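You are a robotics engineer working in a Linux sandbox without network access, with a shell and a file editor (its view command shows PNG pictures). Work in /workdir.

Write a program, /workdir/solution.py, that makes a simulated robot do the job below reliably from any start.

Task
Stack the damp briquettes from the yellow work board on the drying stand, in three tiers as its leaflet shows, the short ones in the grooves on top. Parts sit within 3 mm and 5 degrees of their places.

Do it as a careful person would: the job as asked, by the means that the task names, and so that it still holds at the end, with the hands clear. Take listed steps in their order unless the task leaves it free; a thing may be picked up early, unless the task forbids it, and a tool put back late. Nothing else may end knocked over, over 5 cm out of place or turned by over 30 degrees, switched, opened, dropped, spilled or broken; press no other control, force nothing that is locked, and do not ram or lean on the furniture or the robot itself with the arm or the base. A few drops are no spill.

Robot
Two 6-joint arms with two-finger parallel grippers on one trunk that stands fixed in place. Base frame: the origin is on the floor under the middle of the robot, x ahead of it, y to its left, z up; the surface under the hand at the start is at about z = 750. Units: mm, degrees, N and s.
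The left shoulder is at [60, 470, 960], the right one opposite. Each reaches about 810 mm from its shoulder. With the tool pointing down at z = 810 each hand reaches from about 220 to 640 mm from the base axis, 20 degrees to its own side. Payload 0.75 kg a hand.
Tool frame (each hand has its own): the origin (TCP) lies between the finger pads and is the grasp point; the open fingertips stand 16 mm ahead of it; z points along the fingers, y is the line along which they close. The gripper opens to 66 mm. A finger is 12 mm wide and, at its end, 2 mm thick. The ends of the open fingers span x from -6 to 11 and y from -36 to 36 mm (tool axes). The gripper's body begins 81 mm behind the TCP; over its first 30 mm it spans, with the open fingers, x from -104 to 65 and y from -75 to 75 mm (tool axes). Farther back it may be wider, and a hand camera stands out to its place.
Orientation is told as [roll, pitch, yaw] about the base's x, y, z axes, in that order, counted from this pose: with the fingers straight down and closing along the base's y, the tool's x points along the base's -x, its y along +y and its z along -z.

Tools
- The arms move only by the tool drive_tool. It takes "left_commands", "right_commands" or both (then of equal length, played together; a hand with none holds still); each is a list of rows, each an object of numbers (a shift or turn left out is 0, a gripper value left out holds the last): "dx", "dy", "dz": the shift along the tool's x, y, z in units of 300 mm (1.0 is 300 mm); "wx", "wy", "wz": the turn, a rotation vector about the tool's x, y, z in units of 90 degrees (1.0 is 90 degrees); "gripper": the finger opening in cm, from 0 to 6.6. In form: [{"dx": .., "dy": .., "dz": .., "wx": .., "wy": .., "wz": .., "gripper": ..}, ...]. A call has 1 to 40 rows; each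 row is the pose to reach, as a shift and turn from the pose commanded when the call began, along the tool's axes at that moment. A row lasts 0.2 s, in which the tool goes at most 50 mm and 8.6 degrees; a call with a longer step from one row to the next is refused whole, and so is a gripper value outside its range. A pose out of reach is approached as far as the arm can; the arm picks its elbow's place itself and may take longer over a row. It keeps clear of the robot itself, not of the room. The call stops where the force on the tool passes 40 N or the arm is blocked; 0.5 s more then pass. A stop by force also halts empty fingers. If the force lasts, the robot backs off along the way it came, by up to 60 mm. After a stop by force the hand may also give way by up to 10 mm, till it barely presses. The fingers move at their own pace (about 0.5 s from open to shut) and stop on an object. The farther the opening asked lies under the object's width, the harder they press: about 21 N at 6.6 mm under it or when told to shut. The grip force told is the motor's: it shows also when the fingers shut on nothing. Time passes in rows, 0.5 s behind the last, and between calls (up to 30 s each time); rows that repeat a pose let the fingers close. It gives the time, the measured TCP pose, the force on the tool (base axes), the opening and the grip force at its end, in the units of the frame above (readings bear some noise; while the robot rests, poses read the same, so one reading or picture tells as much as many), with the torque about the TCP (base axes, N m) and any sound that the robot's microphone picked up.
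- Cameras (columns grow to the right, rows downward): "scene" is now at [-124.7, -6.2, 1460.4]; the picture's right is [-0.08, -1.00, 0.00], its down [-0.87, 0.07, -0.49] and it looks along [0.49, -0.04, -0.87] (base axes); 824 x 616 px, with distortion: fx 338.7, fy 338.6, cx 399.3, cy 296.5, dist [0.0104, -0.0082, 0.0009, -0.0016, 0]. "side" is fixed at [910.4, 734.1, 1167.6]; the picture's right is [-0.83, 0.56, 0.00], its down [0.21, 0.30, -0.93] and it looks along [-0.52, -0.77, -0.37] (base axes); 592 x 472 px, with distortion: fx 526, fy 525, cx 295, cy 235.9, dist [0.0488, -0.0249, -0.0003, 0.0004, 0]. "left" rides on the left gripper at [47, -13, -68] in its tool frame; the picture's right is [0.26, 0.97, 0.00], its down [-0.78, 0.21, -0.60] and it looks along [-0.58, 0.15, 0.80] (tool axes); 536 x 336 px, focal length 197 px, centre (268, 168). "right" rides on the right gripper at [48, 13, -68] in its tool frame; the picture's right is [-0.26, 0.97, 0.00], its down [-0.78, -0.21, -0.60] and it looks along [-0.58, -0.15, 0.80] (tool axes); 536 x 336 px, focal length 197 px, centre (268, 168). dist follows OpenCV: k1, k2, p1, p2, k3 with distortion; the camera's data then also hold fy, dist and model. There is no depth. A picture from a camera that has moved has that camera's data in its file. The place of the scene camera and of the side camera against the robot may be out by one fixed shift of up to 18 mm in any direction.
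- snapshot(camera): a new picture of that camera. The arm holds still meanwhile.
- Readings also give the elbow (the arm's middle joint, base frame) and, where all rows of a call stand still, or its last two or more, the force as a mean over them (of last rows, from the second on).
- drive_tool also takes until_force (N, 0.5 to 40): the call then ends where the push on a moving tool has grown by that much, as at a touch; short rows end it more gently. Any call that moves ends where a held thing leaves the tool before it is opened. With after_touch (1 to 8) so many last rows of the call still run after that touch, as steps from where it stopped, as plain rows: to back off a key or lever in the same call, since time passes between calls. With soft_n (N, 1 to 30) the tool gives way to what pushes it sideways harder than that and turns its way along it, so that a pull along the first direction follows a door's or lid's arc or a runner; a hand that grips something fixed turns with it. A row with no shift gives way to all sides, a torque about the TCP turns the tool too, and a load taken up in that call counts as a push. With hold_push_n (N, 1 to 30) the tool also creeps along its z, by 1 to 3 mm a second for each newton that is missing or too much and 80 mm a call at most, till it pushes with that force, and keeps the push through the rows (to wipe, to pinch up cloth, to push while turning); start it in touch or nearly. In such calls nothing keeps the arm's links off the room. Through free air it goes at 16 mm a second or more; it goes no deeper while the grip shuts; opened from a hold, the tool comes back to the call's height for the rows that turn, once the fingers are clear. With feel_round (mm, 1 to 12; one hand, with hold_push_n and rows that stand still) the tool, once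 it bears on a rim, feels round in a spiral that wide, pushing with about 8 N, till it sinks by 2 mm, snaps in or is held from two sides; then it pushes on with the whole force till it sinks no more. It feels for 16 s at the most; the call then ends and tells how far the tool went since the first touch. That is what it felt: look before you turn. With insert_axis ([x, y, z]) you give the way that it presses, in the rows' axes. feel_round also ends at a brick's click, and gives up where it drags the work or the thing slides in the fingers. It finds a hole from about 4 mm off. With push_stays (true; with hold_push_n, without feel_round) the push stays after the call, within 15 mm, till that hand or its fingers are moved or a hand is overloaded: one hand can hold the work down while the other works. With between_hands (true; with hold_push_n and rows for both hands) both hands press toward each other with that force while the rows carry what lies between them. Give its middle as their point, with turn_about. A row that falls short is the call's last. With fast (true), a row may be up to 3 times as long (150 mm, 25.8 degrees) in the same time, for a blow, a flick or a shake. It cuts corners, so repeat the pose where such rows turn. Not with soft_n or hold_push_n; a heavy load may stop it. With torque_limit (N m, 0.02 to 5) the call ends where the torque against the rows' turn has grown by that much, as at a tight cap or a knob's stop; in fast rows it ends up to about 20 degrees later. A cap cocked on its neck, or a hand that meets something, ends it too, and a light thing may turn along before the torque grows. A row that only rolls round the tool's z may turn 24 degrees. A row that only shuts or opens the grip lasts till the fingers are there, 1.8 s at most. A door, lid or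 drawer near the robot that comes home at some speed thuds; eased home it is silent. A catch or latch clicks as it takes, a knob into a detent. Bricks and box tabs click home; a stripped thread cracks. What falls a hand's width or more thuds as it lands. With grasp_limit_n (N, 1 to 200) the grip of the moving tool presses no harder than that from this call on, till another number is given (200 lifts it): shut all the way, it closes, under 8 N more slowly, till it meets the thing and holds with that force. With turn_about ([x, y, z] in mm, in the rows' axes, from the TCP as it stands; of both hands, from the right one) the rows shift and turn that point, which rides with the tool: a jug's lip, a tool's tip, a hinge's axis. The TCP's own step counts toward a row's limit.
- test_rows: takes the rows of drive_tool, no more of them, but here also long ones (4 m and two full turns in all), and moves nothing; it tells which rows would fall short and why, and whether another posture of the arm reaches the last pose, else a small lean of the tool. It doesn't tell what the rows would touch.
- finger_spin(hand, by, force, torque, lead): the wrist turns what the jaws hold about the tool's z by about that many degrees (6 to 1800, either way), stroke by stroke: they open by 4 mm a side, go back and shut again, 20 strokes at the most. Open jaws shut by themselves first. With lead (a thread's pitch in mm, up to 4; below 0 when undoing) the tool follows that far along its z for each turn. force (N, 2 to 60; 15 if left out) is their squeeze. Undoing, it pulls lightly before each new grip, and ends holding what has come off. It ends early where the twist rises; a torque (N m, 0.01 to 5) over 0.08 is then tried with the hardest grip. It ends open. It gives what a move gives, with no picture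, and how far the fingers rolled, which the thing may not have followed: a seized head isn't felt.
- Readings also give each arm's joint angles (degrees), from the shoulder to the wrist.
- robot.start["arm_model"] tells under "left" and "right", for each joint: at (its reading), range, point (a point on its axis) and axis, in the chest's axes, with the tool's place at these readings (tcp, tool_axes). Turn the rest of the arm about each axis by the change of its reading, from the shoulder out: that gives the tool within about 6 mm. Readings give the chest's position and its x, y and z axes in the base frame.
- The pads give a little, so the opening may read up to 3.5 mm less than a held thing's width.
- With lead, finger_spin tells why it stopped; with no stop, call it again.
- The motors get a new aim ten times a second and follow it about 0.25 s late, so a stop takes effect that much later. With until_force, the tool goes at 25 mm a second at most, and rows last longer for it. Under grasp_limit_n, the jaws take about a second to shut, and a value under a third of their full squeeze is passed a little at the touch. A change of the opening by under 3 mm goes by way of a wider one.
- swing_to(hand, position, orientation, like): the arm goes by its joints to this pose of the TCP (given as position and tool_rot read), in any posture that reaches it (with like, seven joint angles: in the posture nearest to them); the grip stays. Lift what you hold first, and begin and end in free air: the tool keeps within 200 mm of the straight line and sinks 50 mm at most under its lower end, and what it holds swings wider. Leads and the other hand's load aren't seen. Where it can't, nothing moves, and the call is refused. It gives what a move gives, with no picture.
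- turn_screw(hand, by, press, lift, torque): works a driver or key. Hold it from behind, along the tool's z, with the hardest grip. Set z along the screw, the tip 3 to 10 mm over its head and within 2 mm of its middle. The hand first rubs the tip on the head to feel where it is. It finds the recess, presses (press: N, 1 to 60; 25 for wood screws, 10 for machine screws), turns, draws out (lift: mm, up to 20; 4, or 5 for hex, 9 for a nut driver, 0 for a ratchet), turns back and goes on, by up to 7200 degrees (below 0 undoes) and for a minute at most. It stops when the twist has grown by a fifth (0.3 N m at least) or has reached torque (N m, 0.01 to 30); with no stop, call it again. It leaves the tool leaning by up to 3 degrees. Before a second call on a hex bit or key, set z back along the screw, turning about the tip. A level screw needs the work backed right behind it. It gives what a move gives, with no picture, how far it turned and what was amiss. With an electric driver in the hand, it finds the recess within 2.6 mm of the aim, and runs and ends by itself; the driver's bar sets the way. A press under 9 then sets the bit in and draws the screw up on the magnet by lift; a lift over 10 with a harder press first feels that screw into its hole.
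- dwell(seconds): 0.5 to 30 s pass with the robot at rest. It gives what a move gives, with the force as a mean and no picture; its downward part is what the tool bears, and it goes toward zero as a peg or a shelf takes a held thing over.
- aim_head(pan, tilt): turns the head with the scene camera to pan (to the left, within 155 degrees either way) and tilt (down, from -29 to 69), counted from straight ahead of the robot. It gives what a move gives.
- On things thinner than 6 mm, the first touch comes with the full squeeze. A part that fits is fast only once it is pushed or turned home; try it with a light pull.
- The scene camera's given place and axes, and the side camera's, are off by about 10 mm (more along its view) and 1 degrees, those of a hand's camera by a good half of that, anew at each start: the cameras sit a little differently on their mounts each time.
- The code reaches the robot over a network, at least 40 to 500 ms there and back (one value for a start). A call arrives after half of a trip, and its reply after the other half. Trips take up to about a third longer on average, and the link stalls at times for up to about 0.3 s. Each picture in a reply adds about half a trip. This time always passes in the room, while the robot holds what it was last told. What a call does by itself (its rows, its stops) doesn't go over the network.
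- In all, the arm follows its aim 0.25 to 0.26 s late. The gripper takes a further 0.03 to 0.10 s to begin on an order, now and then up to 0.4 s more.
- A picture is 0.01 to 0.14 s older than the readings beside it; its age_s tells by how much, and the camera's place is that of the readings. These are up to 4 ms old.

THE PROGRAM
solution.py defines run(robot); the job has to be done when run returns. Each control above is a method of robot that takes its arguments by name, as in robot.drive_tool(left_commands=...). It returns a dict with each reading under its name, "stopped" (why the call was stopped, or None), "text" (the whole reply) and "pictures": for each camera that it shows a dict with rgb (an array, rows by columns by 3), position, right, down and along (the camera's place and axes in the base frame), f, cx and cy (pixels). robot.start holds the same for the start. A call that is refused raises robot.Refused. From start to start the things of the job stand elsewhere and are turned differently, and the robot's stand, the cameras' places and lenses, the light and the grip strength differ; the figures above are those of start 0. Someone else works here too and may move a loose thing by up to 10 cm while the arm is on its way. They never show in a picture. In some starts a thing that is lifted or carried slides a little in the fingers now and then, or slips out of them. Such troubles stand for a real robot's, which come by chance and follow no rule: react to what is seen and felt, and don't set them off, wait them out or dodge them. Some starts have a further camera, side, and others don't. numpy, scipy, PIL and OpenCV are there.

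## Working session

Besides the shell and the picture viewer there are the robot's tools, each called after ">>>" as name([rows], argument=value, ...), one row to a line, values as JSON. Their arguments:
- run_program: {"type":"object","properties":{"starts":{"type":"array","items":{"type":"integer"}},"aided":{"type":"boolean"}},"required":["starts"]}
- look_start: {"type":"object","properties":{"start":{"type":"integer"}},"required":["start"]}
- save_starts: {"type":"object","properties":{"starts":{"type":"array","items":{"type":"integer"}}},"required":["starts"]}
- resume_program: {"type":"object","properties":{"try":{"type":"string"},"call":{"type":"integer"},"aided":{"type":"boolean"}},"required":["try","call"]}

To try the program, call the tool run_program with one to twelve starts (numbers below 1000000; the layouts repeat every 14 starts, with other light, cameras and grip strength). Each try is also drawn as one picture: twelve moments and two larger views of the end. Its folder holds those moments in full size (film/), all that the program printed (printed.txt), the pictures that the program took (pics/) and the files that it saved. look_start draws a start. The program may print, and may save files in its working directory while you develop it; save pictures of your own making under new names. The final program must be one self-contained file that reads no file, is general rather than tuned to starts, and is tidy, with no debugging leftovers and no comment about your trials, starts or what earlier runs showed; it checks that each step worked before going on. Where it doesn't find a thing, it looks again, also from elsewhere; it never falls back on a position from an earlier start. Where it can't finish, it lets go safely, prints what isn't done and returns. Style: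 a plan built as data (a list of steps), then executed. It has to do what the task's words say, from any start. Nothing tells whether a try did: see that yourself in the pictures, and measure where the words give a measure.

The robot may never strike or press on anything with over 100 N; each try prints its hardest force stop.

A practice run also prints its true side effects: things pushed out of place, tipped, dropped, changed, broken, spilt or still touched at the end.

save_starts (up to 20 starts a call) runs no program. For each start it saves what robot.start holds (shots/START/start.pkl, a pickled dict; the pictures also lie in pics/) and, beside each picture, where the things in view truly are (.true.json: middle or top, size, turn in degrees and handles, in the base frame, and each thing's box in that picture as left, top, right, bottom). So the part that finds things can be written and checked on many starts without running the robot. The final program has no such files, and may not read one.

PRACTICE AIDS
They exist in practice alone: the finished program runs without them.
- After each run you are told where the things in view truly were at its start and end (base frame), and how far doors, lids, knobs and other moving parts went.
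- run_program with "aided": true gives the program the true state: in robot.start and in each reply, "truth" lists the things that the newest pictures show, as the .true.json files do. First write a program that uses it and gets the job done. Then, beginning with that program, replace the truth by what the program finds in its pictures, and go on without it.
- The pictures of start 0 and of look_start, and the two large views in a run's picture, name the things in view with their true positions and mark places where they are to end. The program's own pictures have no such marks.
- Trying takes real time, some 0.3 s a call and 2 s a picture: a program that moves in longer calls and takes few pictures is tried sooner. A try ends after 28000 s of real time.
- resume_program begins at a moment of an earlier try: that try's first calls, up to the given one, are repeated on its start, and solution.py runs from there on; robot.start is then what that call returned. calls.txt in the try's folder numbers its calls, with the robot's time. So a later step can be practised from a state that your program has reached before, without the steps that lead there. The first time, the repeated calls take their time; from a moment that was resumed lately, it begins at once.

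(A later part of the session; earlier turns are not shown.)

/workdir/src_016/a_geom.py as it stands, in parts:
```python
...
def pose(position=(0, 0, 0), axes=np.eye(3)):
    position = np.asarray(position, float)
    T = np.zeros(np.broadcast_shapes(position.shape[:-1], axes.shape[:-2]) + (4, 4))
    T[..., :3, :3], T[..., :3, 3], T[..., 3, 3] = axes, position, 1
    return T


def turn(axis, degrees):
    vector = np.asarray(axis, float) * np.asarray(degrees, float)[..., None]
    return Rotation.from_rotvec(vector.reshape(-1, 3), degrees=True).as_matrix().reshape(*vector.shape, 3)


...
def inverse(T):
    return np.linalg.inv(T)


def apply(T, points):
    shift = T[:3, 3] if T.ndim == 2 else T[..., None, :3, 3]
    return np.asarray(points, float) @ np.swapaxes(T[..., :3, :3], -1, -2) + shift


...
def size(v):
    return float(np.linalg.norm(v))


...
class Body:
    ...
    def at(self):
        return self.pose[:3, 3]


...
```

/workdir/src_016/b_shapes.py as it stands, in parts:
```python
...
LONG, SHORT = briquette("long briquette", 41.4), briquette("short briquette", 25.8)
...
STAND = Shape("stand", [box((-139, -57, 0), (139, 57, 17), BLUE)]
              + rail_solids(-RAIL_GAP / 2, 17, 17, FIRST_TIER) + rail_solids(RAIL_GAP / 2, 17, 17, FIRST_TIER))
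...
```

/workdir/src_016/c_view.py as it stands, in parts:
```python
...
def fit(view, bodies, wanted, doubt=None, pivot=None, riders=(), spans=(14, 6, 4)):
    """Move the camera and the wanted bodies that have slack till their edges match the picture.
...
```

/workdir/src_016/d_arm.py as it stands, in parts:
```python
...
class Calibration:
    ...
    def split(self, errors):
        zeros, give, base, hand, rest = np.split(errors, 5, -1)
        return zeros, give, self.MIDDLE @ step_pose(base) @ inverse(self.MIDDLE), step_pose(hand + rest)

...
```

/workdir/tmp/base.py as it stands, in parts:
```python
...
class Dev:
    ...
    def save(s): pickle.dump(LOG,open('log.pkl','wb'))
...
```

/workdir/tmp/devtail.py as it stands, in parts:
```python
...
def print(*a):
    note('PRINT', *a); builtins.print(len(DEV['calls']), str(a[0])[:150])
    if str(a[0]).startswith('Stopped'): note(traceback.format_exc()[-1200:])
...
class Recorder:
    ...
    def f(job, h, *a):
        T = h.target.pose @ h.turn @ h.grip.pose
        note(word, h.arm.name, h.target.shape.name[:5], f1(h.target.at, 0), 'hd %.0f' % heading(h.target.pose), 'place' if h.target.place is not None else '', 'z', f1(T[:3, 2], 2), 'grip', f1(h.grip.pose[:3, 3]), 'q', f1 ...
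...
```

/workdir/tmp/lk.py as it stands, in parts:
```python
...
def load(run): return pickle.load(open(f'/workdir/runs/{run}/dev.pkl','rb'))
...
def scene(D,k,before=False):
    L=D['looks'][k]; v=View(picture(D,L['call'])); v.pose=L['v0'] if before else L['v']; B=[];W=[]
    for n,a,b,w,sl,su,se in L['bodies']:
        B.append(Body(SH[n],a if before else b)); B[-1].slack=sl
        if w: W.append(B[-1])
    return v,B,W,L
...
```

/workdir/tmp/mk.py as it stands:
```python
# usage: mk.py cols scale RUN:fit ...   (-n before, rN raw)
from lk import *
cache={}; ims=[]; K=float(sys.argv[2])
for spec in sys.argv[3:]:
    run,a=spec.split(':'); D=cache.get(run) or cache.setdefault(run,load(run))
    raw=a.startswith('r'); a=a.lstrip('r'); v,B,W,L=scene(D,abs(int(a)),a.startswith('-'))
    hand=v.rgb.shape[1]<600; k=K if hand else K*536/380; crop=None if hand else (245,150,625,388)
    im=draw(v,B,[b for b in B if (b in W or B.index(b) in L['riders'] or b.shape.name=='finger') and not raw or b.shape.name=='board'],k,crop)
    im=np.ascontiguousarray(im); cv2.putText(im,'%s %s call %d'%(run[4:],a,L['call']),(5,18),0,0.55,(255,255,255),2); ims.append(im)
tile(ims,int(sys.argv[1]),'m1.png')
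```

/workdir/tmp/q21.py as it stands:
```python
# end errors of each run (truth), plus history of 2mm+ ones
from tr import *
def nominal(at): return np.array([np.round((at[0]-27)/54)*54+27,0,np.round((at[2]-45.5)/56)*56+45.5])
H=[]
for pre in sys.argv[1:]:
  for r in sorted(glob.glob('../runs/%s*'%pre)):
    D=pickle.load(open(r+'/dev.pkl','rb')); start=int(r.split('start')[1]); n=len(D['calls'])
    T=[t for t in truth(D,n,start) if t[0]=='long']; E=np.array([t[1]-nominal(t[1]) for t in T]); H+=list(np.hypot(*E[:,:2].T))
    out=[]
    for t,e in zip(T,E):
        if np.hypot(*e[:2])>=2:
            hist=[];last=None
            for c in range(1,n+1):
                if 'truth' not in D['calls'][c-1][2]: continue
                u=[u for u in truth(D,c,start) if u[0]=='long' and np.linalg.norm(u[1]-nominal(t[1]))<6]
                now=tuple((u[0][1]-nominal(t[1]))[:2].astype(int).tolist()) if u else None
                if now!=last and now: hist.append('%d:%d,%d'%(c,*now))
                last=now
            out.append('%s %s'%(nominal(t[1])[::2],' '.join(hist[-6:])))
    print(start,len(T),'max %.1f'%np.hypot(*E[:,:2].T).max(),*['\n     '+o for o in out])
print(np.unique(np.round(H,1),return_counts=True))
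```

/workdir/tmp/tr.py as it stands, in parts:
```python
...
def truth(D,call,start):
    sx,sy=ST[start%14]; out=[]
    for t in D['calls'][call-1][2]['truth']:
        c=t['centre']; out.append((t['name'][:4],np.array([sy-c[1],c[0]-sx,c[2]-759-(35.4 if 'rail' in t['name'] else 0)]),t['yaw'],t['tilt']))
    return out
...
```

```bash
cd /workdir/tmp; export OMP_NUM_THREADS=1; python3 - <<'E'
import numpy as np
np.set_printoptions(suppress=True,linewidth=170,precision=2)
r=np.load('q22.npy'); f=r[r[:,11]>0]; e=f[:,4:6]-f[:,6:8]
print(f[np.abs(e).max(1)>1.35][:,:10])
print('per start, top tier: mean est-true x,y')
for s in np.unique(r[:,0]):
    m=(r[:,0]==s)&(r[:,3]>150); e=r[m,4:6]-r[m,6:8]; print(int(s),m.sum(),e.mean(0),e.std(0),[ (e[r[m,2]==x,0].mean().round(1)) for x in (-81,-27,27,81)])
E
python3 q21.py 015
```

```text
[[ 56.   177.   -81.   101.5    0.17  -0.2    0.     2.     0.78  77.  ]
 [ 57.   371.    27.   157.5   -0.76   0.5   -1.    -1.     0.99  59.8 ]
 [ 58.   207.   -81.   101.5   -0.5   -3.27   0.    -1.     0.81  82.2 ]
 [ 59.   323.    81.   157.5    0.44  -0.46   1.    -2.     0.92  71.  ]
 [ 67.   331.    81.   157.5    1.15  -2.33   0.     0.     0.94  64.2 ]
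 [ 68.   185.   -81.   101.5   -0.17   0.93   0.     4.     0.83  84.  ]
 [ 71.   214.   -27.   101.5   -0.1    1.42   0.     0.     0.94  60.2 ]
 [ 71.   419.   -27.   157.5   -0.58  -2.6    1.    -3.     0.94  65.4 ]
 [ 71.   442.   -27.   157.5   -0.35   0.19   1.     0.     0.98  72.  ]]
per start, top tier: mean est-true x,y
56 45 [-0.38 -0.13] [0.43 0.55] [np.float64(-0.6), np.float64(-0.2), np.float64(-0.5), np.float64(-0.3)]
57 42 [0.16 0.04] [0.5  0.57] [np.float64(-0.1), np.float64(0.2), np.float64(-0.3), np.float64(0.6)]
58 39 [0.12 0.02] [0.69 0.48] [np.float64(0.4), np.float64(-0.9), np.float64(0.1), np.float64(0.4)]
59 43 [0.07 0.31] [0.52 0.53] [np.float64(0.4), np.float64(-0.1), np.float64(-0.1), np.float64(0.1)]
60 43 [-0.18 -0.04] [0.55 0.3 ] [np.float64(-0.2), np.float64(-0.1), np.float64(-0.0), np.float64(-0.3)]
61 53 [-0.76  0.09] [0.66 0.48] [np.float64(-0.8), np.float64(-1.6), np.float64(-0.4), np.float64(-0.6)]
62 46 [-0.21  0.02] [0.79 0.65] [np.float64(0.4), np.float64(-1.4), np.float64(-0.2), np.float64(-0.2)]
63 48 [-0.11 -0.19] [0.49 0.42] [np.float64(-0.2), np.float64(0.1), np.float64(-0.2), np.float64(-0.1)]
66 48 [ 0.09 -0.14] [0.62 0.47] [np.float64(0.7), np.float64(0.1), np.float64(0.0), np.float64(-0.2)]
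67 46 [0.39 0.35] [0.6  0.63] [np.float64(-0.0), np.float64(0.4), np.float64(0.3), np.float64(0.7)]
68 40 [-0.44 -0.46] [0.57 0.67] [np.float64(-0.3), np.float64(-0.8), np.float64(-0.2), np.float64(-0.5)]
69 40 [-0.4   0.28] [0.54 0.5 ] [np.float64(-0.9), np.float64(-0.6), np.float64(-0.0), np.float64(-0.4)]
70 46 [0.04 0.17] [0.57 0.59] [np.float64(-0.5), np.float64(-0.1), np.float64(0.0), np.float64(0.3)]
71 57 [-1.34 -0.05] [0.6 0.4] [np.float64(-1.2), np.float64(-1.4), np.float64(-0.7), np.float64(-1.6)]
73 40 [0.23 0.27] [0.53 0.41] [np.float64(0.8), np.float64(0.1), np.float64(0.2), np.float64(-0.0)]
74 45 [-0.33 -0.45] [0.56 0.35] [np.float64(-0.2), np.float64(0.2), np.float64(-0.5), np.float64(-0.6)]
75 48 [-0.27 -0.23] [0.6  0.59] [np.float64(-0.7), np.float64(-0.1), np.float64(-0.1), np.float64(-0.3)]
77 42 [-0.08  0.05] [0.5  0.65] [np.float64(-0.0), np.float64(0.1), np.float64(-0.2), np.float64(-0.3)]
78 47 [-0.17  0.18] [0.76 0.59] [np.float64(0.3), np.float64(-1.0), np.float64(0.3), np.float64(-0.8)]
79 41 [-0.42  0.45] [0.59 0.51] [np.float64(-1.2), np.float64(-0.2), np.float64(-0.5), np.float64(0.0)]
80 53 [0.23 0.14] [0.72 0.53] [np.float64(-0.6), np.float64(0.1), np.float64(0.7), np.float64(0.5)]
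81 50 [0.26 0.2 ] [0.49 0.55] [np.float64(0.1), np.float64(0.3), np.float64(0.4), np.float64(0.1)]
82 67 [-0.32 -0.25] [0.65 0.52] [np.float64(-0.5), np.float64(-0.6), np.float64(-0.2), np.float64(-0.0)]
83 49 [-0.13  0.43] [0.58 0.46] [np.float64(-1.1), np.float64(0.1), np.float64(0.1), np.float64(-0.2)]
56 12 max 2.2 
     [-81.  101.5] 168:0,-1 169:1,0 171:0,-2 172:-1,-1 174:0,-1 175:0,2 
     [ 81.  157.5] 418:1,1 420:0,1 421:-1,1 422:1,0 424:1,-1 542:2,-1 
     [ 81.  101.5] 212:2,2 213:0,2
57 12 max 1.4
58 12 max 1.4
59 12 max 3.0 
     [-81.  101.5] 170:-1,1 171:0,2 173:0,3 
     [-27.  157.5] 383:1,-1 384:0,0 385:1,0 479:0,0 502:-2,0 
     [ 81.  157.5] 314:-2,-1 315:-1,-1 316:0,-1 317:1,-2 318:0,-2 321:1,-2
60 12 max 2.2 
     [27.  45.5] 112:0,1 114:-1,0 116:1,1 117:1,-1 118:0,1 120:0,2 
     [81.  45.5] 84:2,1 86:-1,1 87:0,1 449:0,2 621:0,1 652:0,2 
     [ 81.  157.5] 380:1,0 383:0,1 385:0,2 583:1,2
61 12 max 1.4
62 12 max 2.2 
     [ 81.  157.5] 354:0,0 356:0,-2 498:1,-2 
     [81.  45.5] 57:-1,-2 58:0,-2 59:-1,-1 60:-1,0 62:0,1 160:0,2 
     [ 81.  101.5] 181:0,1 182:1,-1 183:0,1 185:0,-1 187:1,-2
63 12 max 3.0 
     [-27.  157.5] 389:-1,0 391:0,0 393:-1,0 469:-3,0
66 12 max 1.4
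67 12 max 2.2 
     [-27.   45.5] 57:0,0 58:-1,-1 59:0,-1 61:-1,-2
68 12 max 2.2 
     [-81.  101.5] 179:0,1 180:-1,-1 181:0,0 183:0,4 219:0,5 224:0,2 
     [-81.  157.5] 483:0,1 484:-1,1 554:-2,1
69 12 max 2.2 
     [-27.  157.5] 390:0,1 391:-1,0 393:0,0 484:-1,0 488:-1,1 511:-2,1
(array([0. , 1. , 1.4, 2. , 2.2, 3. ]), array([39, 67, 21,  7,  8,  2]))
```

```bash
cd /workdir/tmp; export OMP_NUM_THREADS=1; cat > q23.py <<'E'
from tr import *
np.set_printoptions(suppress=True,linewidth=170,precision=1)
r='../runs/'+sys.argv[1]; D=pickle.load(open(r+'/dev.pkl','rb')); start=int(r.split('start')[1]); n=0
for k,K in enumerate(D['looks']):
    c=K['call']
    if K['doubt'] is None or D['calls'][c-1][1].get('camera') not in('left','right'): continue
    S=[b for b in K['bodies'] if b[0]=='stand']
    if not S: continue
    st=S[0]; S=np.linalg.inv(st[2])
    R=[((S@b[2])[:3,3],b[6]) for b in K['bodies'] if b[0]=='rail' and b[3] and np.abs((S@b[2])[:2,3]).max()<35 and b[4][0]<1]
    if R and sum(x[1] for x in R)>20:
        n+=1
        if n%int(sys.argv[2])==0:
            cc=c
            while 'truth' not in D['calls'][cc-1][2]: cc-=1
            T=sorted([t[1] for t in truth(D,cc,start) if t[0]=='rail' and np.abs(t[1][:2]).max()<35],key=lambda p:(round(p[2]/20),p[1]))
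            R.sort(key=lambda p:(round(p[0][2]/20),p[0][1]))
            print(c,D['calls'][c-1][1]['camera'][0],'stand %3d'%st[6],' '.join('%5.1f,%5.1f,%4.1f/%-3d'%(p[0],p[1]-28*np.sign(p[1]),p[2]-(28 if p[2]<56 else 84),s) for p,s in R),'| true',' '.join('%d,%d'%(t[0],t[1]-28*np.sign(t[1])) for t in T))
E
python3 q23.py 016_start71 3; python3 q23.py 015_start61 5
```

```text
164 l stand  31   0.4,  0.5,-0.1/64  | true 
186 l stand  67   0.3,  0.5,-0.1/119   0.0,  0.2, 0.2/65  | true 
207 l stand  98   0.2,  0.5, 0.1/133   0.1,  0.4, 0.2/157 | true 
230 r stand  53   0.3,  0.7, 0.3/84    0.2,  0.4, 0.3/28  | true 
254 l stand  50   0.4,  0.4, 0.2/74    0.2,  0.6, 0.4/53  | true 
265 l stand  88   0.3,  0.2, 0.1/95    0.3,  0.6, 0.3/63  | true 
286 l stand  54   0.3,  0.4, 0.1/10    0.3,  0.8, 0.1/41  | true 
307 l stand  35   0.2,  0.5, 0.1/11    0.5,  0.7, 0.1/22    0.2,  0.1, 0.0/99  | true 
315 l stand  44   0.3,  0.2, 0.3/25    0.6,  0.5, 0.2/7     0.4, -0.1, 0.1/79  | true 
331 r stand   1   0.3,  0.2, 0.3/9     0.6,  0.6,-0.2/19    0.4,  0.1, 0.3/74    0.2,  0.6,-0.0/144 | true 
356 r stand 131   0.8,  0.6, 0.3/30    0.6,  0.4,-0.4/5     0.4,  0.4, 0.5/0     0.2,  0.7,-0.1/0   | true 
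378 l stand  40   1.0,  0.5, 0.2/0     0.8,  0.6,-0.3/21    0.3,  0.5, 0.6/60    0.2,  0.6,-0.1/66  | true 
403 r stand  26   1.1,  0.7, 0.2/19    0.9,  0.7,-0.2/31    0.3,  0.4, 0.3/76    0.2,  0.7,-0.2/23  | true 
416 r stand  18   1.2,  0.7, 0.3/18    0.9,  0.9,-0.1/12    0.3,  0.4, 0.1/67    0.3,  0.6,-0.4/12  | true 
427 l stand  47   1.3,  0.4, 0.2/12    1.0,  0.9,-0.2/24    0.2,  0.3, 0.1/111   0.2,  0.8,-0.0/73  | true 
439 l stand  49   1.3,  0.4, 0.3/7     1.0,  0.8,-0.2/21    0.3,  0.3,-0.0/80    0.2,  0.8,-0.1/39  | true 
477 l stand  96   1.3,  0.4, 0.2/1     0.6,  0.7,-0.1/24    0.1,  0.3,-0.0/0     0.3,  0.6,-0.1/0   | true 
487 l stand   1   1.3,  0.4, 0.2/0     0.6,  0.7,-0.1/6     0.1,  0.2, 0.1/46    0.3,  0.7,-0.2/89  | true 
508 r stand   0   1.3,  0.4, 0.2/3     0.6,  0.7,-0.1/0     0.3,  0.3, 0.2/54    0.5,  1.0,-0.2/55  | true 
530 r stand  17   1.3,  0.4, 0.2/3     0.6,  0.8,-0.1/1     0.3,  0.3, 0.3/47    0.2,  0.9,-0.3/47  | true 
602 l stand  14   1.2,  0.3, 0.3/5     0.4,  0.7,-0.1/12    0.6,  0.2, 0.3/10    0.3,  0.9,-0.2/34  | true 
159 l stand  81   0.1, -0.1,-0.2/61  | true 
201 l stand  60   0.3,  0.1,-0.1/111  -0.5, -0.4,-0.1/88  | true 
231 l stand  52  -0.1,  0.2,-0.1/101  -0.6, -0.3, 0.0/89  | true 
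269 l stand  37  -0.2,  0.2, 0.1/2    -0.8, -0.2,-0.1/32  | true 
298 l stand  38  -0.1, -0.0, 0.1/24   -0.7, -0.3,-0.1/3    -0.1, -0.5, 0.0/70  | true 
326 r stand  28   0.0, -0.1, 0.2/12   -0.6,  0.0,-0.1/28   -0.2, -0.1,-0.1/118   0.5,  0.5,-0.0/129 | true 
346 l stand  36   0.1, -0.2, 0.2/0    -0.7,  0.4,-0.1/7    -0.1, -0.3,-0.1/120   0.6,  0.5, 0.0/18  | true 
380 r stand  65   0.1, -0.2, 0.2/33   -0.7,  0.4,-0.1/23   -0.2, -0.4,-0.2/2     0.5,  0.7,-0.1/2   | true 
397 r stand  15   0.3, -0.2, 0.2/0    -0.7,  0.3,-0.2/11   -0.1, -0.3, 0.0/30    0.6,  0.7,-0.1/148 | true 
458 r stand   0   0.3, -0.2, 0.2/0     0.1,  0.4, 0.0/0     0.2, -0.3, 0.2/58    0.7,  0.9,-0.0/48  | true 
487 r stand   0   0.3, -0.2, 0.2/0     0.1,  0.4, 0.0/1     0.2, -0.4, 0.2/4     0.7,  0.9,-0.2/21  | true 
```

```bash
cd /workdir/tmp; export OMP_NUM_THREADS=1; sed -i "s/t\[0\]=='rail'/t[0]!='long'/" q23.py; python3 q23.py 016_start71 9; python3 - <<'E'
import numpy as np
np.set_printoptions(suppress=True,linewidth=170,precision=1)
r=np.load('q22.npy')
for s in np.unique(r[:,0]):
    print(int(s),*[(r[m,4:6]-r[m,6:8]).mean(0) for z in (45.5,101.5,157.5) for m in [(r[:,0]==s)&(r[:,3]==z)&(r[:,9]>40)]])
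m=(r[:,0]==71)&(r[:,3]>150); print(r[m][:,1:10])
E
```

```text
207 l stand  98   0.2,  0.5, 0.1/133   0.1,  0.4, 0.2/157 | true 1,0 0,1
265 l stand  88   0.3,  0.2, 0.1/95    0.3,  0.6, 0.3/63  | true 1,0 0,1
315 l stand  44   0.3,  0.2, 0.3/25    0.6,  0.5, 0.2/7     0.4, -0.1, 0.1/79  | true 1,0 0,1 1,0 1,1
378 l stand  40   1.0,  0.5, 0.2/0     0.8,  0.6,-0.3/21    0.3,  0.5, 0.6/60    0.2,  0.6,-0.1/66  | true 1,0 0,1 1,0 1,1
427 l stand  47   1.3,  0.4, 0.2/12    1.0,  0.9,-0.2/24    0.2,  0.3, 0.1/111   0.2,  0.8,-0.0/73  | true 1,0 0,1 1,0 1,1
487 l stand   1   1.3,  0.4, 0.2/0     0.6,  0.7,-0.1/6     0.1,  0.2, 0.1/46    0.3,  0.7,-0.2/89  | true 1,0 0,1 1,0 1,1
602 l stand  14   1.2,  0.3, 0.3/5     0.4,  0.7,-0.1/12    0.6,  0.2, 0.3/10    0.3,  0.9,-0.2/34  | true 1,0 0,1 1,0 1,1
56 [0.4 0.2] [ 0.6 -0.6] [-0.4 -0.2]
57 [0.6 0.4] [ 0.1 -0. ] [0.1 0. ]
58 [0.1 0.3] [-0.1 -0.2] [-0.  0.]
59 [0.2 0.3] [-0.1  0. ] [0.1 0.5]
60 [0.  0.1] [0.2 0.1] [-0.3 -0.1]
61 [-0.2 -0. ] [-0.3  0.1] [-0.8 -0.1]
62 [-0.2  0.5] [ 0.1 -0.2] [ 0.1 -0.2]
63 [0.4 0.1] [ 0.3 -0.2] [-0.2 -0.2]
66 [0.4 0.3] [-0.4  0.2] [-0.  -0.2]
67 [-0.   0.5] [0.4 0.3] [0.6 0.2]
68 [0.2 0.1] [-0.  -0.7] [-0.4 -0.7]
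69 [0.1 0.3] [-0.   0.1] [-0.6  0. ]
70 [ 0.  -0.2] [0.3 0.1] [-0.2  0.1]
71 [-0.1  0.1] [-0.3  0.5] [-1.4 -0.1]
73 [0.1 0. ] [ 0.3 -0. ] [0.3 0.3]
74 [-0.   0.1] [-0.   0.2] [-0.4 -0.4]
75 [0.2 0.4] [0. 0.] [-0.4 -0.4]
77 [ 0.3 -0.1] [0.2 0.2] [-0.   0.3]
78 [ 0.1 -0.2] [-0.1 -0.2] [0.  0.1]
79 [ 0.3 -0.1] [-0. -0.] [-0.5  0.4]
80 [0.2 0.1] [ 0.2 -0.1] [0.1 0.2]
81 [0.5 0.2] [0.6 0.2] [0.1 0.1]
82 [0.4 0.1] [0.2 0.1] [-0.2 -0.3]
83 [0.2 0.1] [-0.3 -0. ] [-0.3  0.3]
[[339.   81.  157.5   0.9  -0.1   2.    0.    0.8  69.8]
 [385.  -81.  157.5   0.    0.2   1.    0.    1.   86.6]
 [403.  -81.  157.5  -0.1   0.2   1.    0.    1.   21. ]
 [419.  -27.  157.5  -0.6  -2.6   1.   -3.    0.9  65.4]
 [419.  -81.  157.5  -0.8  -0.2   1.    0.    0.9  33. ]
 [425.  -27.  157.5  -0.3  -2.6   1.   -3.    0.9  60.2]
 [425.  -81.  157.5  -0.2   0.2   1.    0.    0.9  51.4]
 [425.   81.  157.5  -0.   -0.2   2.    0.    0.9  50. ]
 [427.  -27.  157.5  -0.3  -2.8   1.   -3.    1.   71.2]
 [427.  -81.  157.5  -0.1  -0.3   1.    0.    1.   56.2]
 [427.   81.  157.5   0.1  -0.2   2.    0.    0.9  16.6]
 [432.  -81.  157.5  -0.   -0.5   1.    0.    1.   25.4]
 [432.   81.  157.5  -0.3   0.3   2.    0.    1.   22. ]
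 [434.  -81.  157.5  -0.2  -0.3   1.    0.    1.   41. ]
 [434.   81.  157.5   0.1   0.8   2.    0.    1.   18. ]
 [439.   81.  157.5   0.3   0.8   2.    0.    1.   16. ]
 [442.  -27.  157.5  -0.4   0.2   1.    0.    1.   72. ]
 [442.  -81.  157.5  -0.4   0.3   1.    0.    0.9  47.8]
 [442.   81.  157.5  -0.2  -0.5   2.    0.    0.9  43. ]
 [481.  -27.  157.5  -0.1  -0.1   1.    0.    0.9  39.8]
 [481.  -81.  157.5  -0.2  -0.5   1.    0.    0.7  31. ]
 [481.   81.  157.5   0.1  -0.6   2.    0.    0.8  36. ]
 [484.  -27.  157.5  -0.4  -0.2   1.    0.    0.7  30.8]
 [484.   81.  157.5  -0.5  -0.7   2.    0.    0.9  40. ]
 [487.  -27.  157.5  -0.5  -0.2   1.    0.    1.   47.6]
 [487.  -81.  157.5  -0.3   0.2   1.    0.    1.   52.4]
 [487.   81.  157.5  -0.4  -0.7   2.    0.    0.9  63.2]
 [487.   27.  157.5  -0.4   0.4   0.    0.    0.9  76.2]
 [502.  -27.  157.5  -1.   -0.2   1.    0.    0.9  39.8]
 [502.  -81.  157.5  -0.4  -0.9   1.    0.    0.5  44. ]
 [502.   81.  157.5   0.3  -0.4   2.    0.    0.8  78.2]
 [502.   27.  157.5  -0.6   0.    0.    0.    0.8  32. ]
 [505.  -27.  157.5  -1.3  -0.2   1.    0.    0.7  53.8]
 [505.   81.  157.5  -0.2  -0.5   2.    0.    0.6  67.2]
 [505.   27.  157.5  -0.6  -0.2   0.    0.    0.7  26.4]
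 [508.  -27.  157.5  -1.5  -0.1   0.    0.    0.7  56.8]
 [508.  -81.  157.5  -1.4  -0.4   1.    0.    0.7  30. ]
 [508.   81.  157.5   0.   -0.5   2.    0.    0.8  78.8]
 [508.   27.  157.5  -0.9  -0.2   0.    0.    0.6  65. ]
 [522.  -27.  157.5  -1.9   0.1   0.    0.    0.6  27.4]
 [522.   81.  157.5   0.5  -0.7   2.    0.    0.8  42. ]
 [522.   27.  157.5  -1.   -0.1   0.    0.    0.8  22. ]
 [527.   81.  157.5   0.6  -0.7   2.    0.    0.8  37. ]
 [527.   27.  157.5  -0.9   0.    0.    0.    0.6  40. ]
 [530.   81.  157.5   1.8  -0.5   3.    0.    0.8  62. ]
 [530.   27.  157.5  -1.3  -0.2   0.    0.    0.7  41. ]
 [570.  -81.  157.5  -0.    0.2   1.    0.    0.9  86. ]
 [570.   81.  157.5   2.3   0.3   3.    0.    1.   23. ]
 [597.  -81.  157.5   0.2   0.2   1.    0.    0.9  88. ]
 [597.   81.  157.5   2.5   0.4   3.    0.    1.   26. ]
 [602.  -27.  157.5  -1.1   0.4   0.    0.    0.8  15.6]
 [602.  -81.  157.5   0.1   0.6   1.    0.    0.8  71. ]
 [602.   81.  157.5   2.3   0.8   3.    0.    1.   17. ]
 [605.  -27.  157.5  -0.4  -0.2   0.    0.    1.   25.2]
 [605.  -81.  157.5  -0.    0.3   1.    0.    0.9  69. ]
 [605.   81.  157.5   2.4   0.4   3.    0.    1.   25. ]
 [605.   27.  157.5   0.5   0.3   0.    0.    0.9  29.6]]
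```

```bash
cd /workdir/tmp; export OMP_NUM_THREADS=1; cat > q24.py <<'E'
from tr import *
def nominal(at): return np.array([np.round((at[0]-27)/54)*54+27,0,np.round((at[2]-45.5)/56)*56+45.5])
rows=[];R=[]
for pre in sys.argv[1:]:
  for r in sorted(glob.glob('../runs/%s*'%pre)):
    D=pickle.load(open(r+'/dev.pkl','rb')); start=int(r.split('start')[1]); n=len(D['calls'])
    for t in truth(D,n,start):
        if t[0]=='long': m=nominal(t[1]); rows.append((m[0],m[2],*(t[1]-m)[:2],(t[2]+90)%180-90))
        else: R.append((t[1][2],t[1][0],t[1][1]-28*np.sign(t[1][1])))
rows=np.array(rows);R=np.array(R)
for z in (45.5,101.5,157.5):
    for x in (-81,-27,27,81):
        m=(rows[:,0]==x)&(rows[:,1]==z); print(z,x,'x',np.bincount((rows[m,2]+3).astype(int),minlength=7),'y',np.bincount((rows[m,3]+3).astype(int),minlength=7),'yaw max',np.abs(rows[m,4]).max())
for m in (R[:,0]<50,R[:,0]>50): print('rails x',np.bincount((R[m,1]+3).astype(int),minlength=7),'y',np.bincount((R[m,2]+3).astype(int),minlength=7))
E
python3 q24.py 016; python3 q24.py 015
```

```text
45.5 -81 x [0 0 2 9 1 0 0] y [ 0  0  1 10  1  0  0] yaw max 1.0
45.5 -27 x [ 0  0  0 11  1  0  0] y [0 0 4 4 4 0 0] yaw max 1.0
45.5 27 x [0 0 5 7 0 0 0] y [0 1 1 5 4 1 0] yaw max 1.0
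45.5 81 x [0 0 2 9 1 0 0] y [0 0 2 9 1 0 0] yaw max 1.0
101.5 -81 x [ 0  0  1 10  1  0  0] y [0 0 4 6 1 1 0] yaw max 1.0
101.5 -27 x [0 0 1 8 3 0 0] y [ 0  0  1 11  0  0  0] yaw max 1.0
101.5 27 x [ 0  0  1 10  1  0  0] y [0 0 2 8 2 0 0] yaw max 1.0
101.5 81 x [0 0 2 9 1 0 0] y [0 0 2 7 2 1 0] yaw max 2.0
157.5 -81 x [0 0 3 7 2 0 0] y [0 0 7 4 1 0 0] yaw max 1.0
157.5 -27 x [0 0 4 7 0 1 0] y [0 0 5 6 1 0 0] yaw max 1.0
157.5 27 x [0 0 1 8 3 0 0] y [0 2 3 7 0 0 0] yaw max 1.0
157.5 81 x [0 0 0 8 2 1 1] y [0 0 1 8 3 0 0] yaw max 2.0
rails x [ 0  0  2 17  5  0  0] y [ 0  0  4 16  4  0  0]
rails x [ 0  1  2 12  9  0  0] y [ 0  0  5 16  3  0  0]
45.5 -81 x [0 0 2 5 5 0 0] y [0 0 2 6 4 0 0] yaw max 1.0
45.5 -27 x [0 0 2 6 4 0 0] y [0 1 1 9 1 0 0] yaw max 1.0
45.5 27 x [0 0 3 9 0 0 0] y [0 0 9 2 0 1 0] yaw max 1.0
45.5 81 x [0 0 2 9 1 0 0] y [0 0 2 4 4 2 0] yaw max 1.0
101.5 -81 x [0 0 5 6 1 0 0] y [0 0 2 7 0 2 1] yaw max 1.0
101.5 -27 x [0 0 1 9 2 0 0] y [0 0 3 8 1 0 0] yaw max 1.0
101.5 27 x [0 0 4 6 2 0 0] y [0 0 3 7 2 0 0] yaw max 1.0
101.5 81 x [0 0 2 6 4 0 0] y [0 1 4 5 1 1 0] yaw max 1.0
157.5 -81 x [0 1 3 6 2 0 0] y [0 0 2 8 2 0 0] yaw max 1.0
157.5 -27 x [1 2 4 5 0 0 0] y [0 0 0 6 6 0 0] yaw max 1.0
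157.5 27 x [0 0 2 5 5 0 0] y [ 0  0  1 10  1  0  0] yaw max 1.0
157.5 81 x [0 0 0 6 5 1 0] y [0 2 3 4 2 1 0] yaw max 1.0
rails x [ 0  0  8 14  2  0  0] y [ 0  0  2 17  5  0  0]
rails x [ 0  0  3 18  3  0  0] y [ 0  0  8 12  4  0  0]
```

```bash
cd /workdir/tmp; export OMP_NUM_THREADS=1; awk '$1>=181 && $1<=186' ../runs/015_start68/log.txt | cut -c1-200;  awk '$1>=206 && $1<=208' ../runs/015_start58/log.txt | cut -c1-200; awk '$1>=330 && $1<=331' ../runs/015_start67/log.txt | cut -c1-200; awk '$1>=338 && $1<=339' ../runs/016_start71/log.txt | cut -c1-200
```

```text
181 319     drive l 1 miss 0.1 0.1 0.5 -0.0 -0.1 0.1 dq 0.03 -0.07 -0.04 -0.15 -0.15 -0.19 err -0.01 -0.08 0.03 0.05 -0.01 -0.14 F 2 -2 -3
182 319   fit#144 step -0.2 0.1 -0.2 0.0 -0.0 -0.0 | st95/40 bo100/22 RA95/98 ra91/77 RA98/36 LO94/17 LO100/8 LO90/10 0.2s
182 319    inhand 84/64 at -81.2 0.4 104.4 | 3.0 -0.0 5.2 axis -1.000 0.001 0.005 up -0.00 -0.00 -1.00 w 34.3
183 321    grip (42.3,) 42.2 0.0
184 323     drive l 6 miss 0.0 0.2 1.4 -0.1 -0.1 -0.2 dq -0.06 -2.98 -3.27 -0.03 6.25 0.01 err 0.03 -0.20 0.04 -0.04 0.02 0.20 F 1 -1 -3
185 323   fit#146 step 0.1 0.1 -0.1 0.0 0.0 -0.0 | st96/54 bo100/33 RA77/107 RA96/136 LO92/12 LO100/10 LO100/11 lo83/84 0.3s
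185 323 PLACED LO -0.2 0.9 1.6 2.7d lags -0.10 -0.30 -0.28 -0.03 -0.08 0.07 0.17 -0.14 0.17 0.09 0.17 0.10
206 335     drive l 6 miss -1.1 -0.5 -0.5 -0.0 0.1 -0.0 dq -0.06 -3.57 -3.01 -0.06 6.59 0.07 err -0.11 0.03 0.06 -0.12 -0.03 -0.01 F 1 -0 -5
207 335   fit#133 step -0.1 -0.1 0.0 0.0 -0.0 0.0 | st96/96 bo100/49 RA93/159 RA95/120 LO100/27 LO86/22 LO90/29 LO100/17 LO100/16 lo100/65 lo81/82 0.5s
207 335 PRINT second tier: the long briquette does not sit in its place
330 526     drive r 6 miss 1.3 -0.6 3.3 0.4 -0.3 0.2 dq -1.05 -5.45 2.67 -0.10 2.96 -0.19 err -0.18 -0.34 0.06 0.16 -0.06 -0.52 F 5 8 -2
331 526   fit#204 step -0.1 -0.1 0.1 0.0 0.0 0.0 | st99/71 bo100/70 RA92/142 RA78/14 RA92/124 LO100/13 LO100/10 lo94/64 lo99/69 LO92/13 LO96/9 LO100/10 0.6s
331 526 PRINT third tier: the long briquette does not sit in its place
338 632     drive r 6 miss 2.6 -0.2 0.5 -0.1 -0.0 -0.3 dq 0.49 -3.88 -0.52 0.08 4.43 -0.08 err -0.21 0.36 -0.74 -0.06 0.46 0.05 F 1 0 -4
339 632   fit#244 step 0.2 -0.1 -0.0 0.0 0.1 -0.0 | bo100/49 RA82/10 RA92/175 RA81/21 RA93/82 LO82/23 lo100/54 lo84/69 LO100/16 LO98/17 0.4s
339 632 PLACED LO 0.9 -0.1 0.7 0.2d lags -0.09 -0.04 -0.57 -0.01 0.05 -0.01 0.12 0.07 -0.02 0.02 0.37 0.08
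```

```bash
cd /workdir/tmp; export OMP_NUM_THREADS=1; python3 mk.py 2 1.8 015_start68:146 015_start58:133 015_start67:204 016_start71:244
```

```text
(no output)
```

View /workdir/tmp/m1.png

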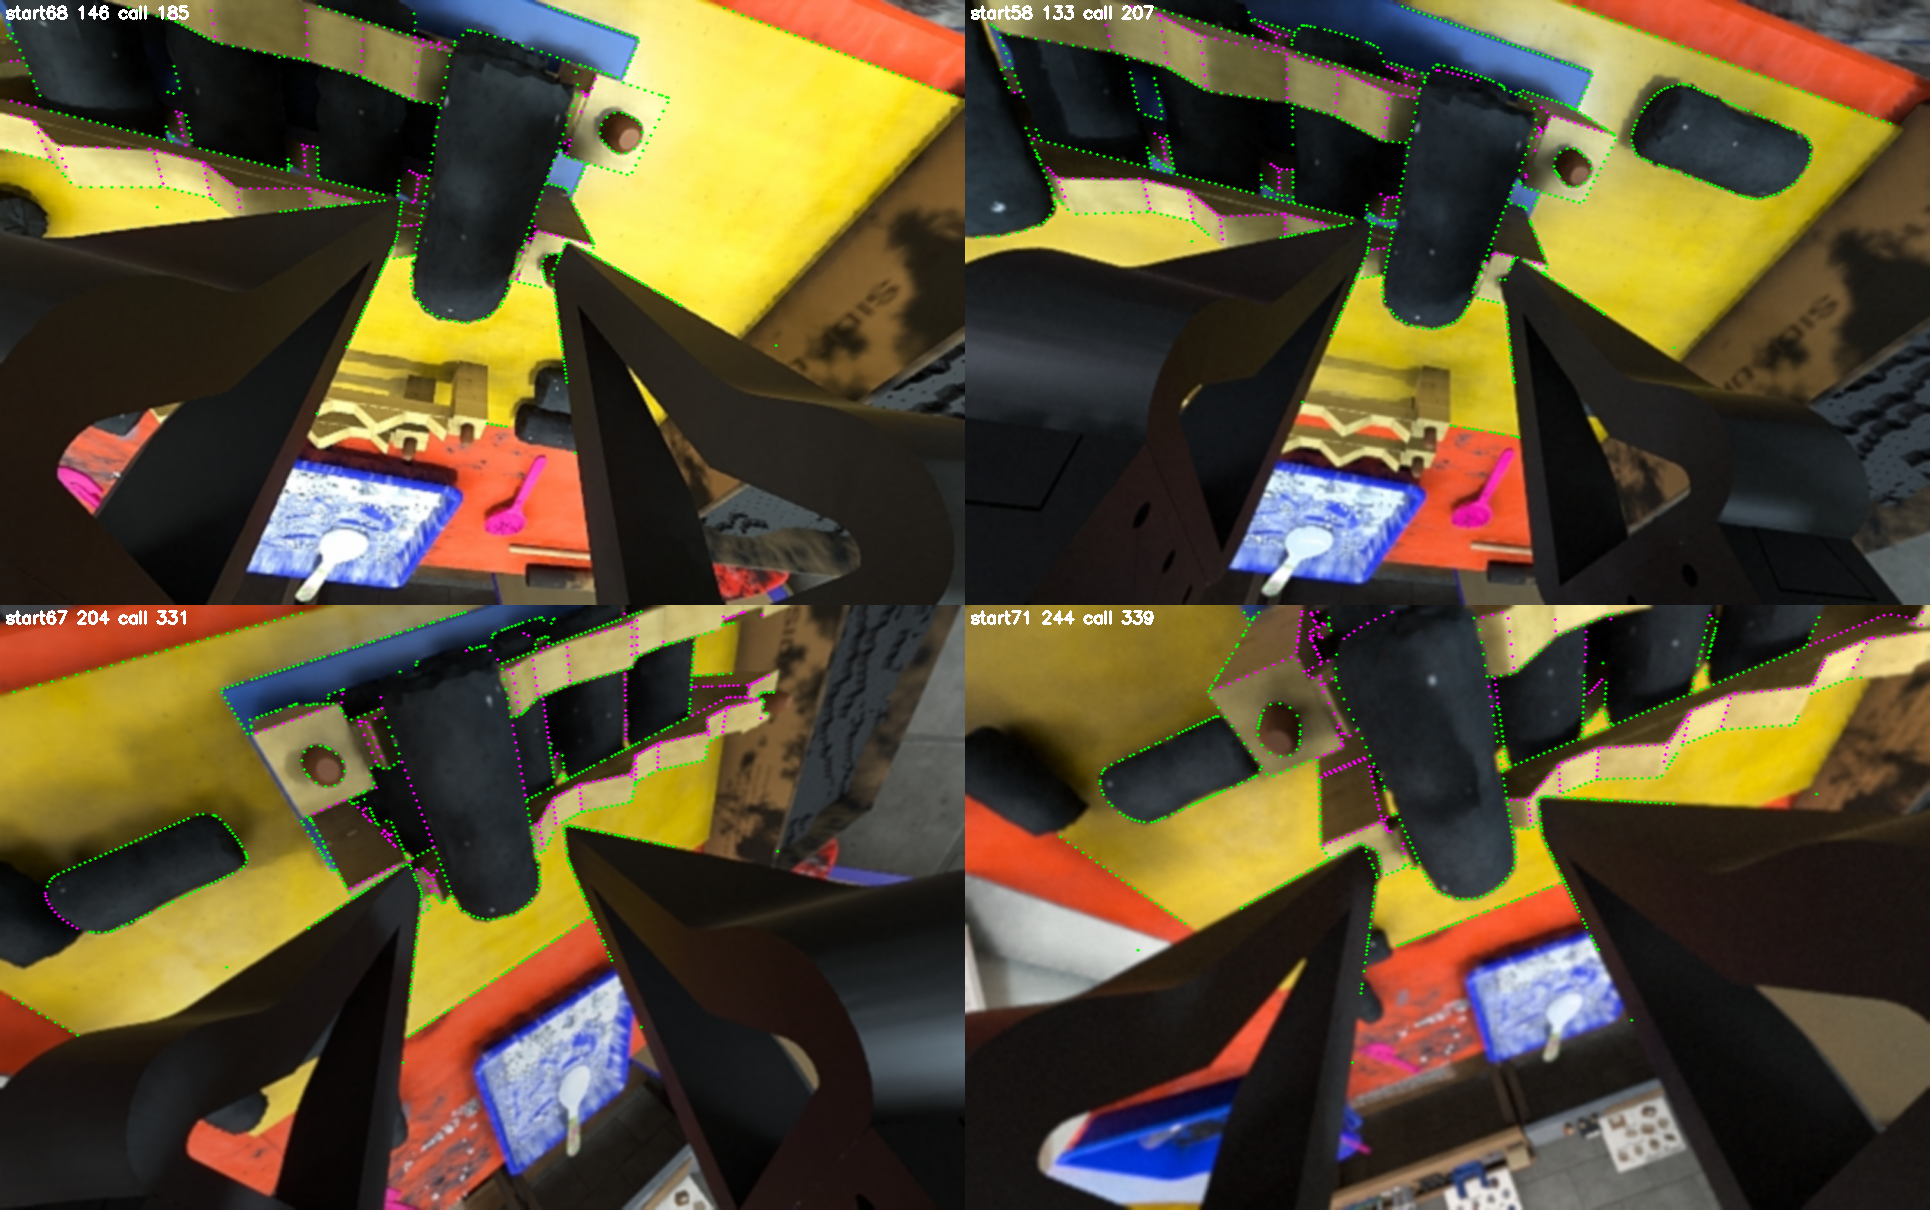

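```bash
cd /workdir/tmp; export OMP_NUM_THREADS=1; cat > q25.py <<'E'
from lk import *
import tr,glob
r=np.load('q22.npy'); f=r[r[:,11]>0]; out=[]
for s in np.unique(f[:,0]):
    if int(s)%2!=int(sys.argv[1]): continue
    run=glob.glob('../runs/01[56]_start%d'%s)[0].split('/')[-1]; D=load(run)
    for row in f[f[:,0]==s]:
        k=[i for i,K in enumerate(D['looks']) if K['call']==row[1] and K['doubt'] is not None][-1]
        v,B,W,L=scene(D,k); S=[b for b in B if b.shape is STAND][0].pose
        nom=S@pose((row[2],0,row[3]),turn(Z,90)); p=min((b for b in B if b.shape is LONG),key=lambda b:size(b.at-nom[:3,3]))
        res=list(apply(inverse(S),p.at)-(row[2],0,row[3]))
        for sl,sp in (([2,2,.5,.01,.5,2],(10,5,4)),([2,2,.25,.01,.25,1.5],(10,5,4))):
            p.pose=nom; p.slack=np.array(sl); p.pivot=pose(); fit(v,B,[p],spans=sp)
            res+=list(apply(inverse(S),p.at)-(row[2],0,row[3]))+[p.support]
        out.append((*row[:4],*row[6:9],*res))
np.save('q25_%s.npy'%sys.argv[1],out)
E
python3 q25.py 0 & python3 q25.py 1; wait; python3 - <<'E'
import numpy as np
np.set_printoptions(suppress=True,linewidth=170,precision=2)
o=np.vstack([np.load('q25_0.npy'),np.load('q25_1.npy')])
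for name,c in (('loose',7),('placed',10),('tight',14)):
    e=o[:,c:c+2]-o[:,4:6]; print(name,e.mean(0),e.std(0),np.abs(e).max(0),'z',o[:,c+2].mean().round(2),o[:,c+2].std().round(2))
    est=np.hypot(*o[:,c:c+2].T); t=np.hypot(*o[:,4:6].T)
    for lo,hi in zip((0,1,1.25,1.5,1.8,2.1),(1,1.25,1.5,1.8,2.1,9)):
        m=(est>=lo)&(est<hi); print('  ',lo,hi,m.sum(),dict(zip(*[x.tolist() for x in np.unique(t[m].round(1),return_counts=True)])))
print(np.percentile(o[:,13]-o[:,6],[0,1,5,50]),o[:,13].min())
print(o[np.abs(o[:,14:16]-o[:,4:6]).max(1)>1.2])
E
```

```text
loose [-0.03 -0.01] [0.45 0.6 ] [1.58 3.07] z 0.16 0.61
   0 1 227 {0.0: 100, 1.0: 98, 1.4: 22, 2.0: 4, 2.2: 2, 4.0: 1}
   1 1.25 27 {0.0: 7, 1.0: 10, 1.4: 9, 2.0: 1}
   1.25 1.5 17 {0.0: 1, 1.0: 7, 1.4: 5, 2.0: 3, 2.2: 1}
   1.5 1.8 10 {1.0: 2, 1.4: 4, 2.2: 3, 3.0: 1}
   1.8 2.1 7 {1.0: 2, 1.4: 2, 2.0: 1, 2.2: 2}
   2.1 9 10 {0.0: 1, 1.0: 1, 2.0: 3, 2.2: 2, 3.2: 3}
placed [-0.04 -0.  ] [0.43 0.48] [1.55 1.49] z 0.02 0.09
   0 1 238 {0.0: 107, 1.0: 103, 1.4: 23, 2.0: 4, 2.2: 1}
   1 1.25 27 {0.0: 2, 1.0: 13, 1.4: 9, 2.0: 2, 2.2: 1}
   1.25 1.5 12 {1.0: 2, 1.4: 7, 2.0: 2, 2.2: 1}
   1.5 1.8 7 {1.0: 1, 1.4: 1, 2.0: 1, 2.2: 3, 3.0: 1}
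   1.8 2.1 6 {1.0: 1, 1.4: 2, 2.0: 1, 2.2: 2}
   2.1 9 8 {2.0: 2, 2.2: 2, 3.2: 3, 4.0: 1}
tight [-0.04  0.01] [0.43 0.49] [1.55 1.39] z 0.01 0.02
   0 1 237 {0.0: 107, 1.0: 102, 1.4: 23, 2.0: 4, 2.2: 1}
   1 1.25 29 {0.0: 2, 1.0: 15, 1.4: 9, 2.0: 2, 2.2: 1}
   1.25 1.5 10 {1.0: 1, 1.4: 7, 2.0: 1, 2.2: 1}
   1.5 1.8 8 {1.0: 1, 1.4: 2, 2.0: 2, 2.2: 2, 3.0: 1}
   1.8 2.1 6 {1.0: 1, 1.4: 1, 2.0: 1, 2.2: 3}
   2.1 9 8 {2.0: 2, 2.2: 2, 3.2: 3, 4.0: 1}
[-0.11 -0.07 -0.05 -0.  ] 0.6463414634146342
[[ 56.   177.   -81.   101.5    0.     2.     0.78   0.17  -0.2    0.65   0.06   0.51   0.01   0.77   0.12   0.67   0.     0.79]
 [ 68.   185.   -81.   101.5    0.     4.     0.83  -0.17   0.93   1.62  -0.33   2.62   0.18   0.77  -0.41   2.61   0.04   0.76]
 [ 57.   371.    27.   157.5   -1.    -1.     0.99  -0.76   0.5    0.79  -0.97   0.25   0.08   0.98  -0.98   0.23   0.02   0.98]
 [ 59.   175.   -81.   101.5    0.     3.     0.9    0.14   1.79   0.23   0.12   1.74   0.05   0.89   0.13   1.74   0.01   0.9 ]
 [ 71.   419.   -27.   157.5    1.    -3.     0.94  -0.58  -2.6   -0.15  -0.55  -2.52  -0.05   0.94  -0.55  -2.55  -0.01   0.94]
 [ 79.   129.    27.    45.5   -1.     2.     0.82  -0.4    1.84  -0.08  -0.38   0.59   0.05   0.88  -0.38   0.62   0.01   0.88]]
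```

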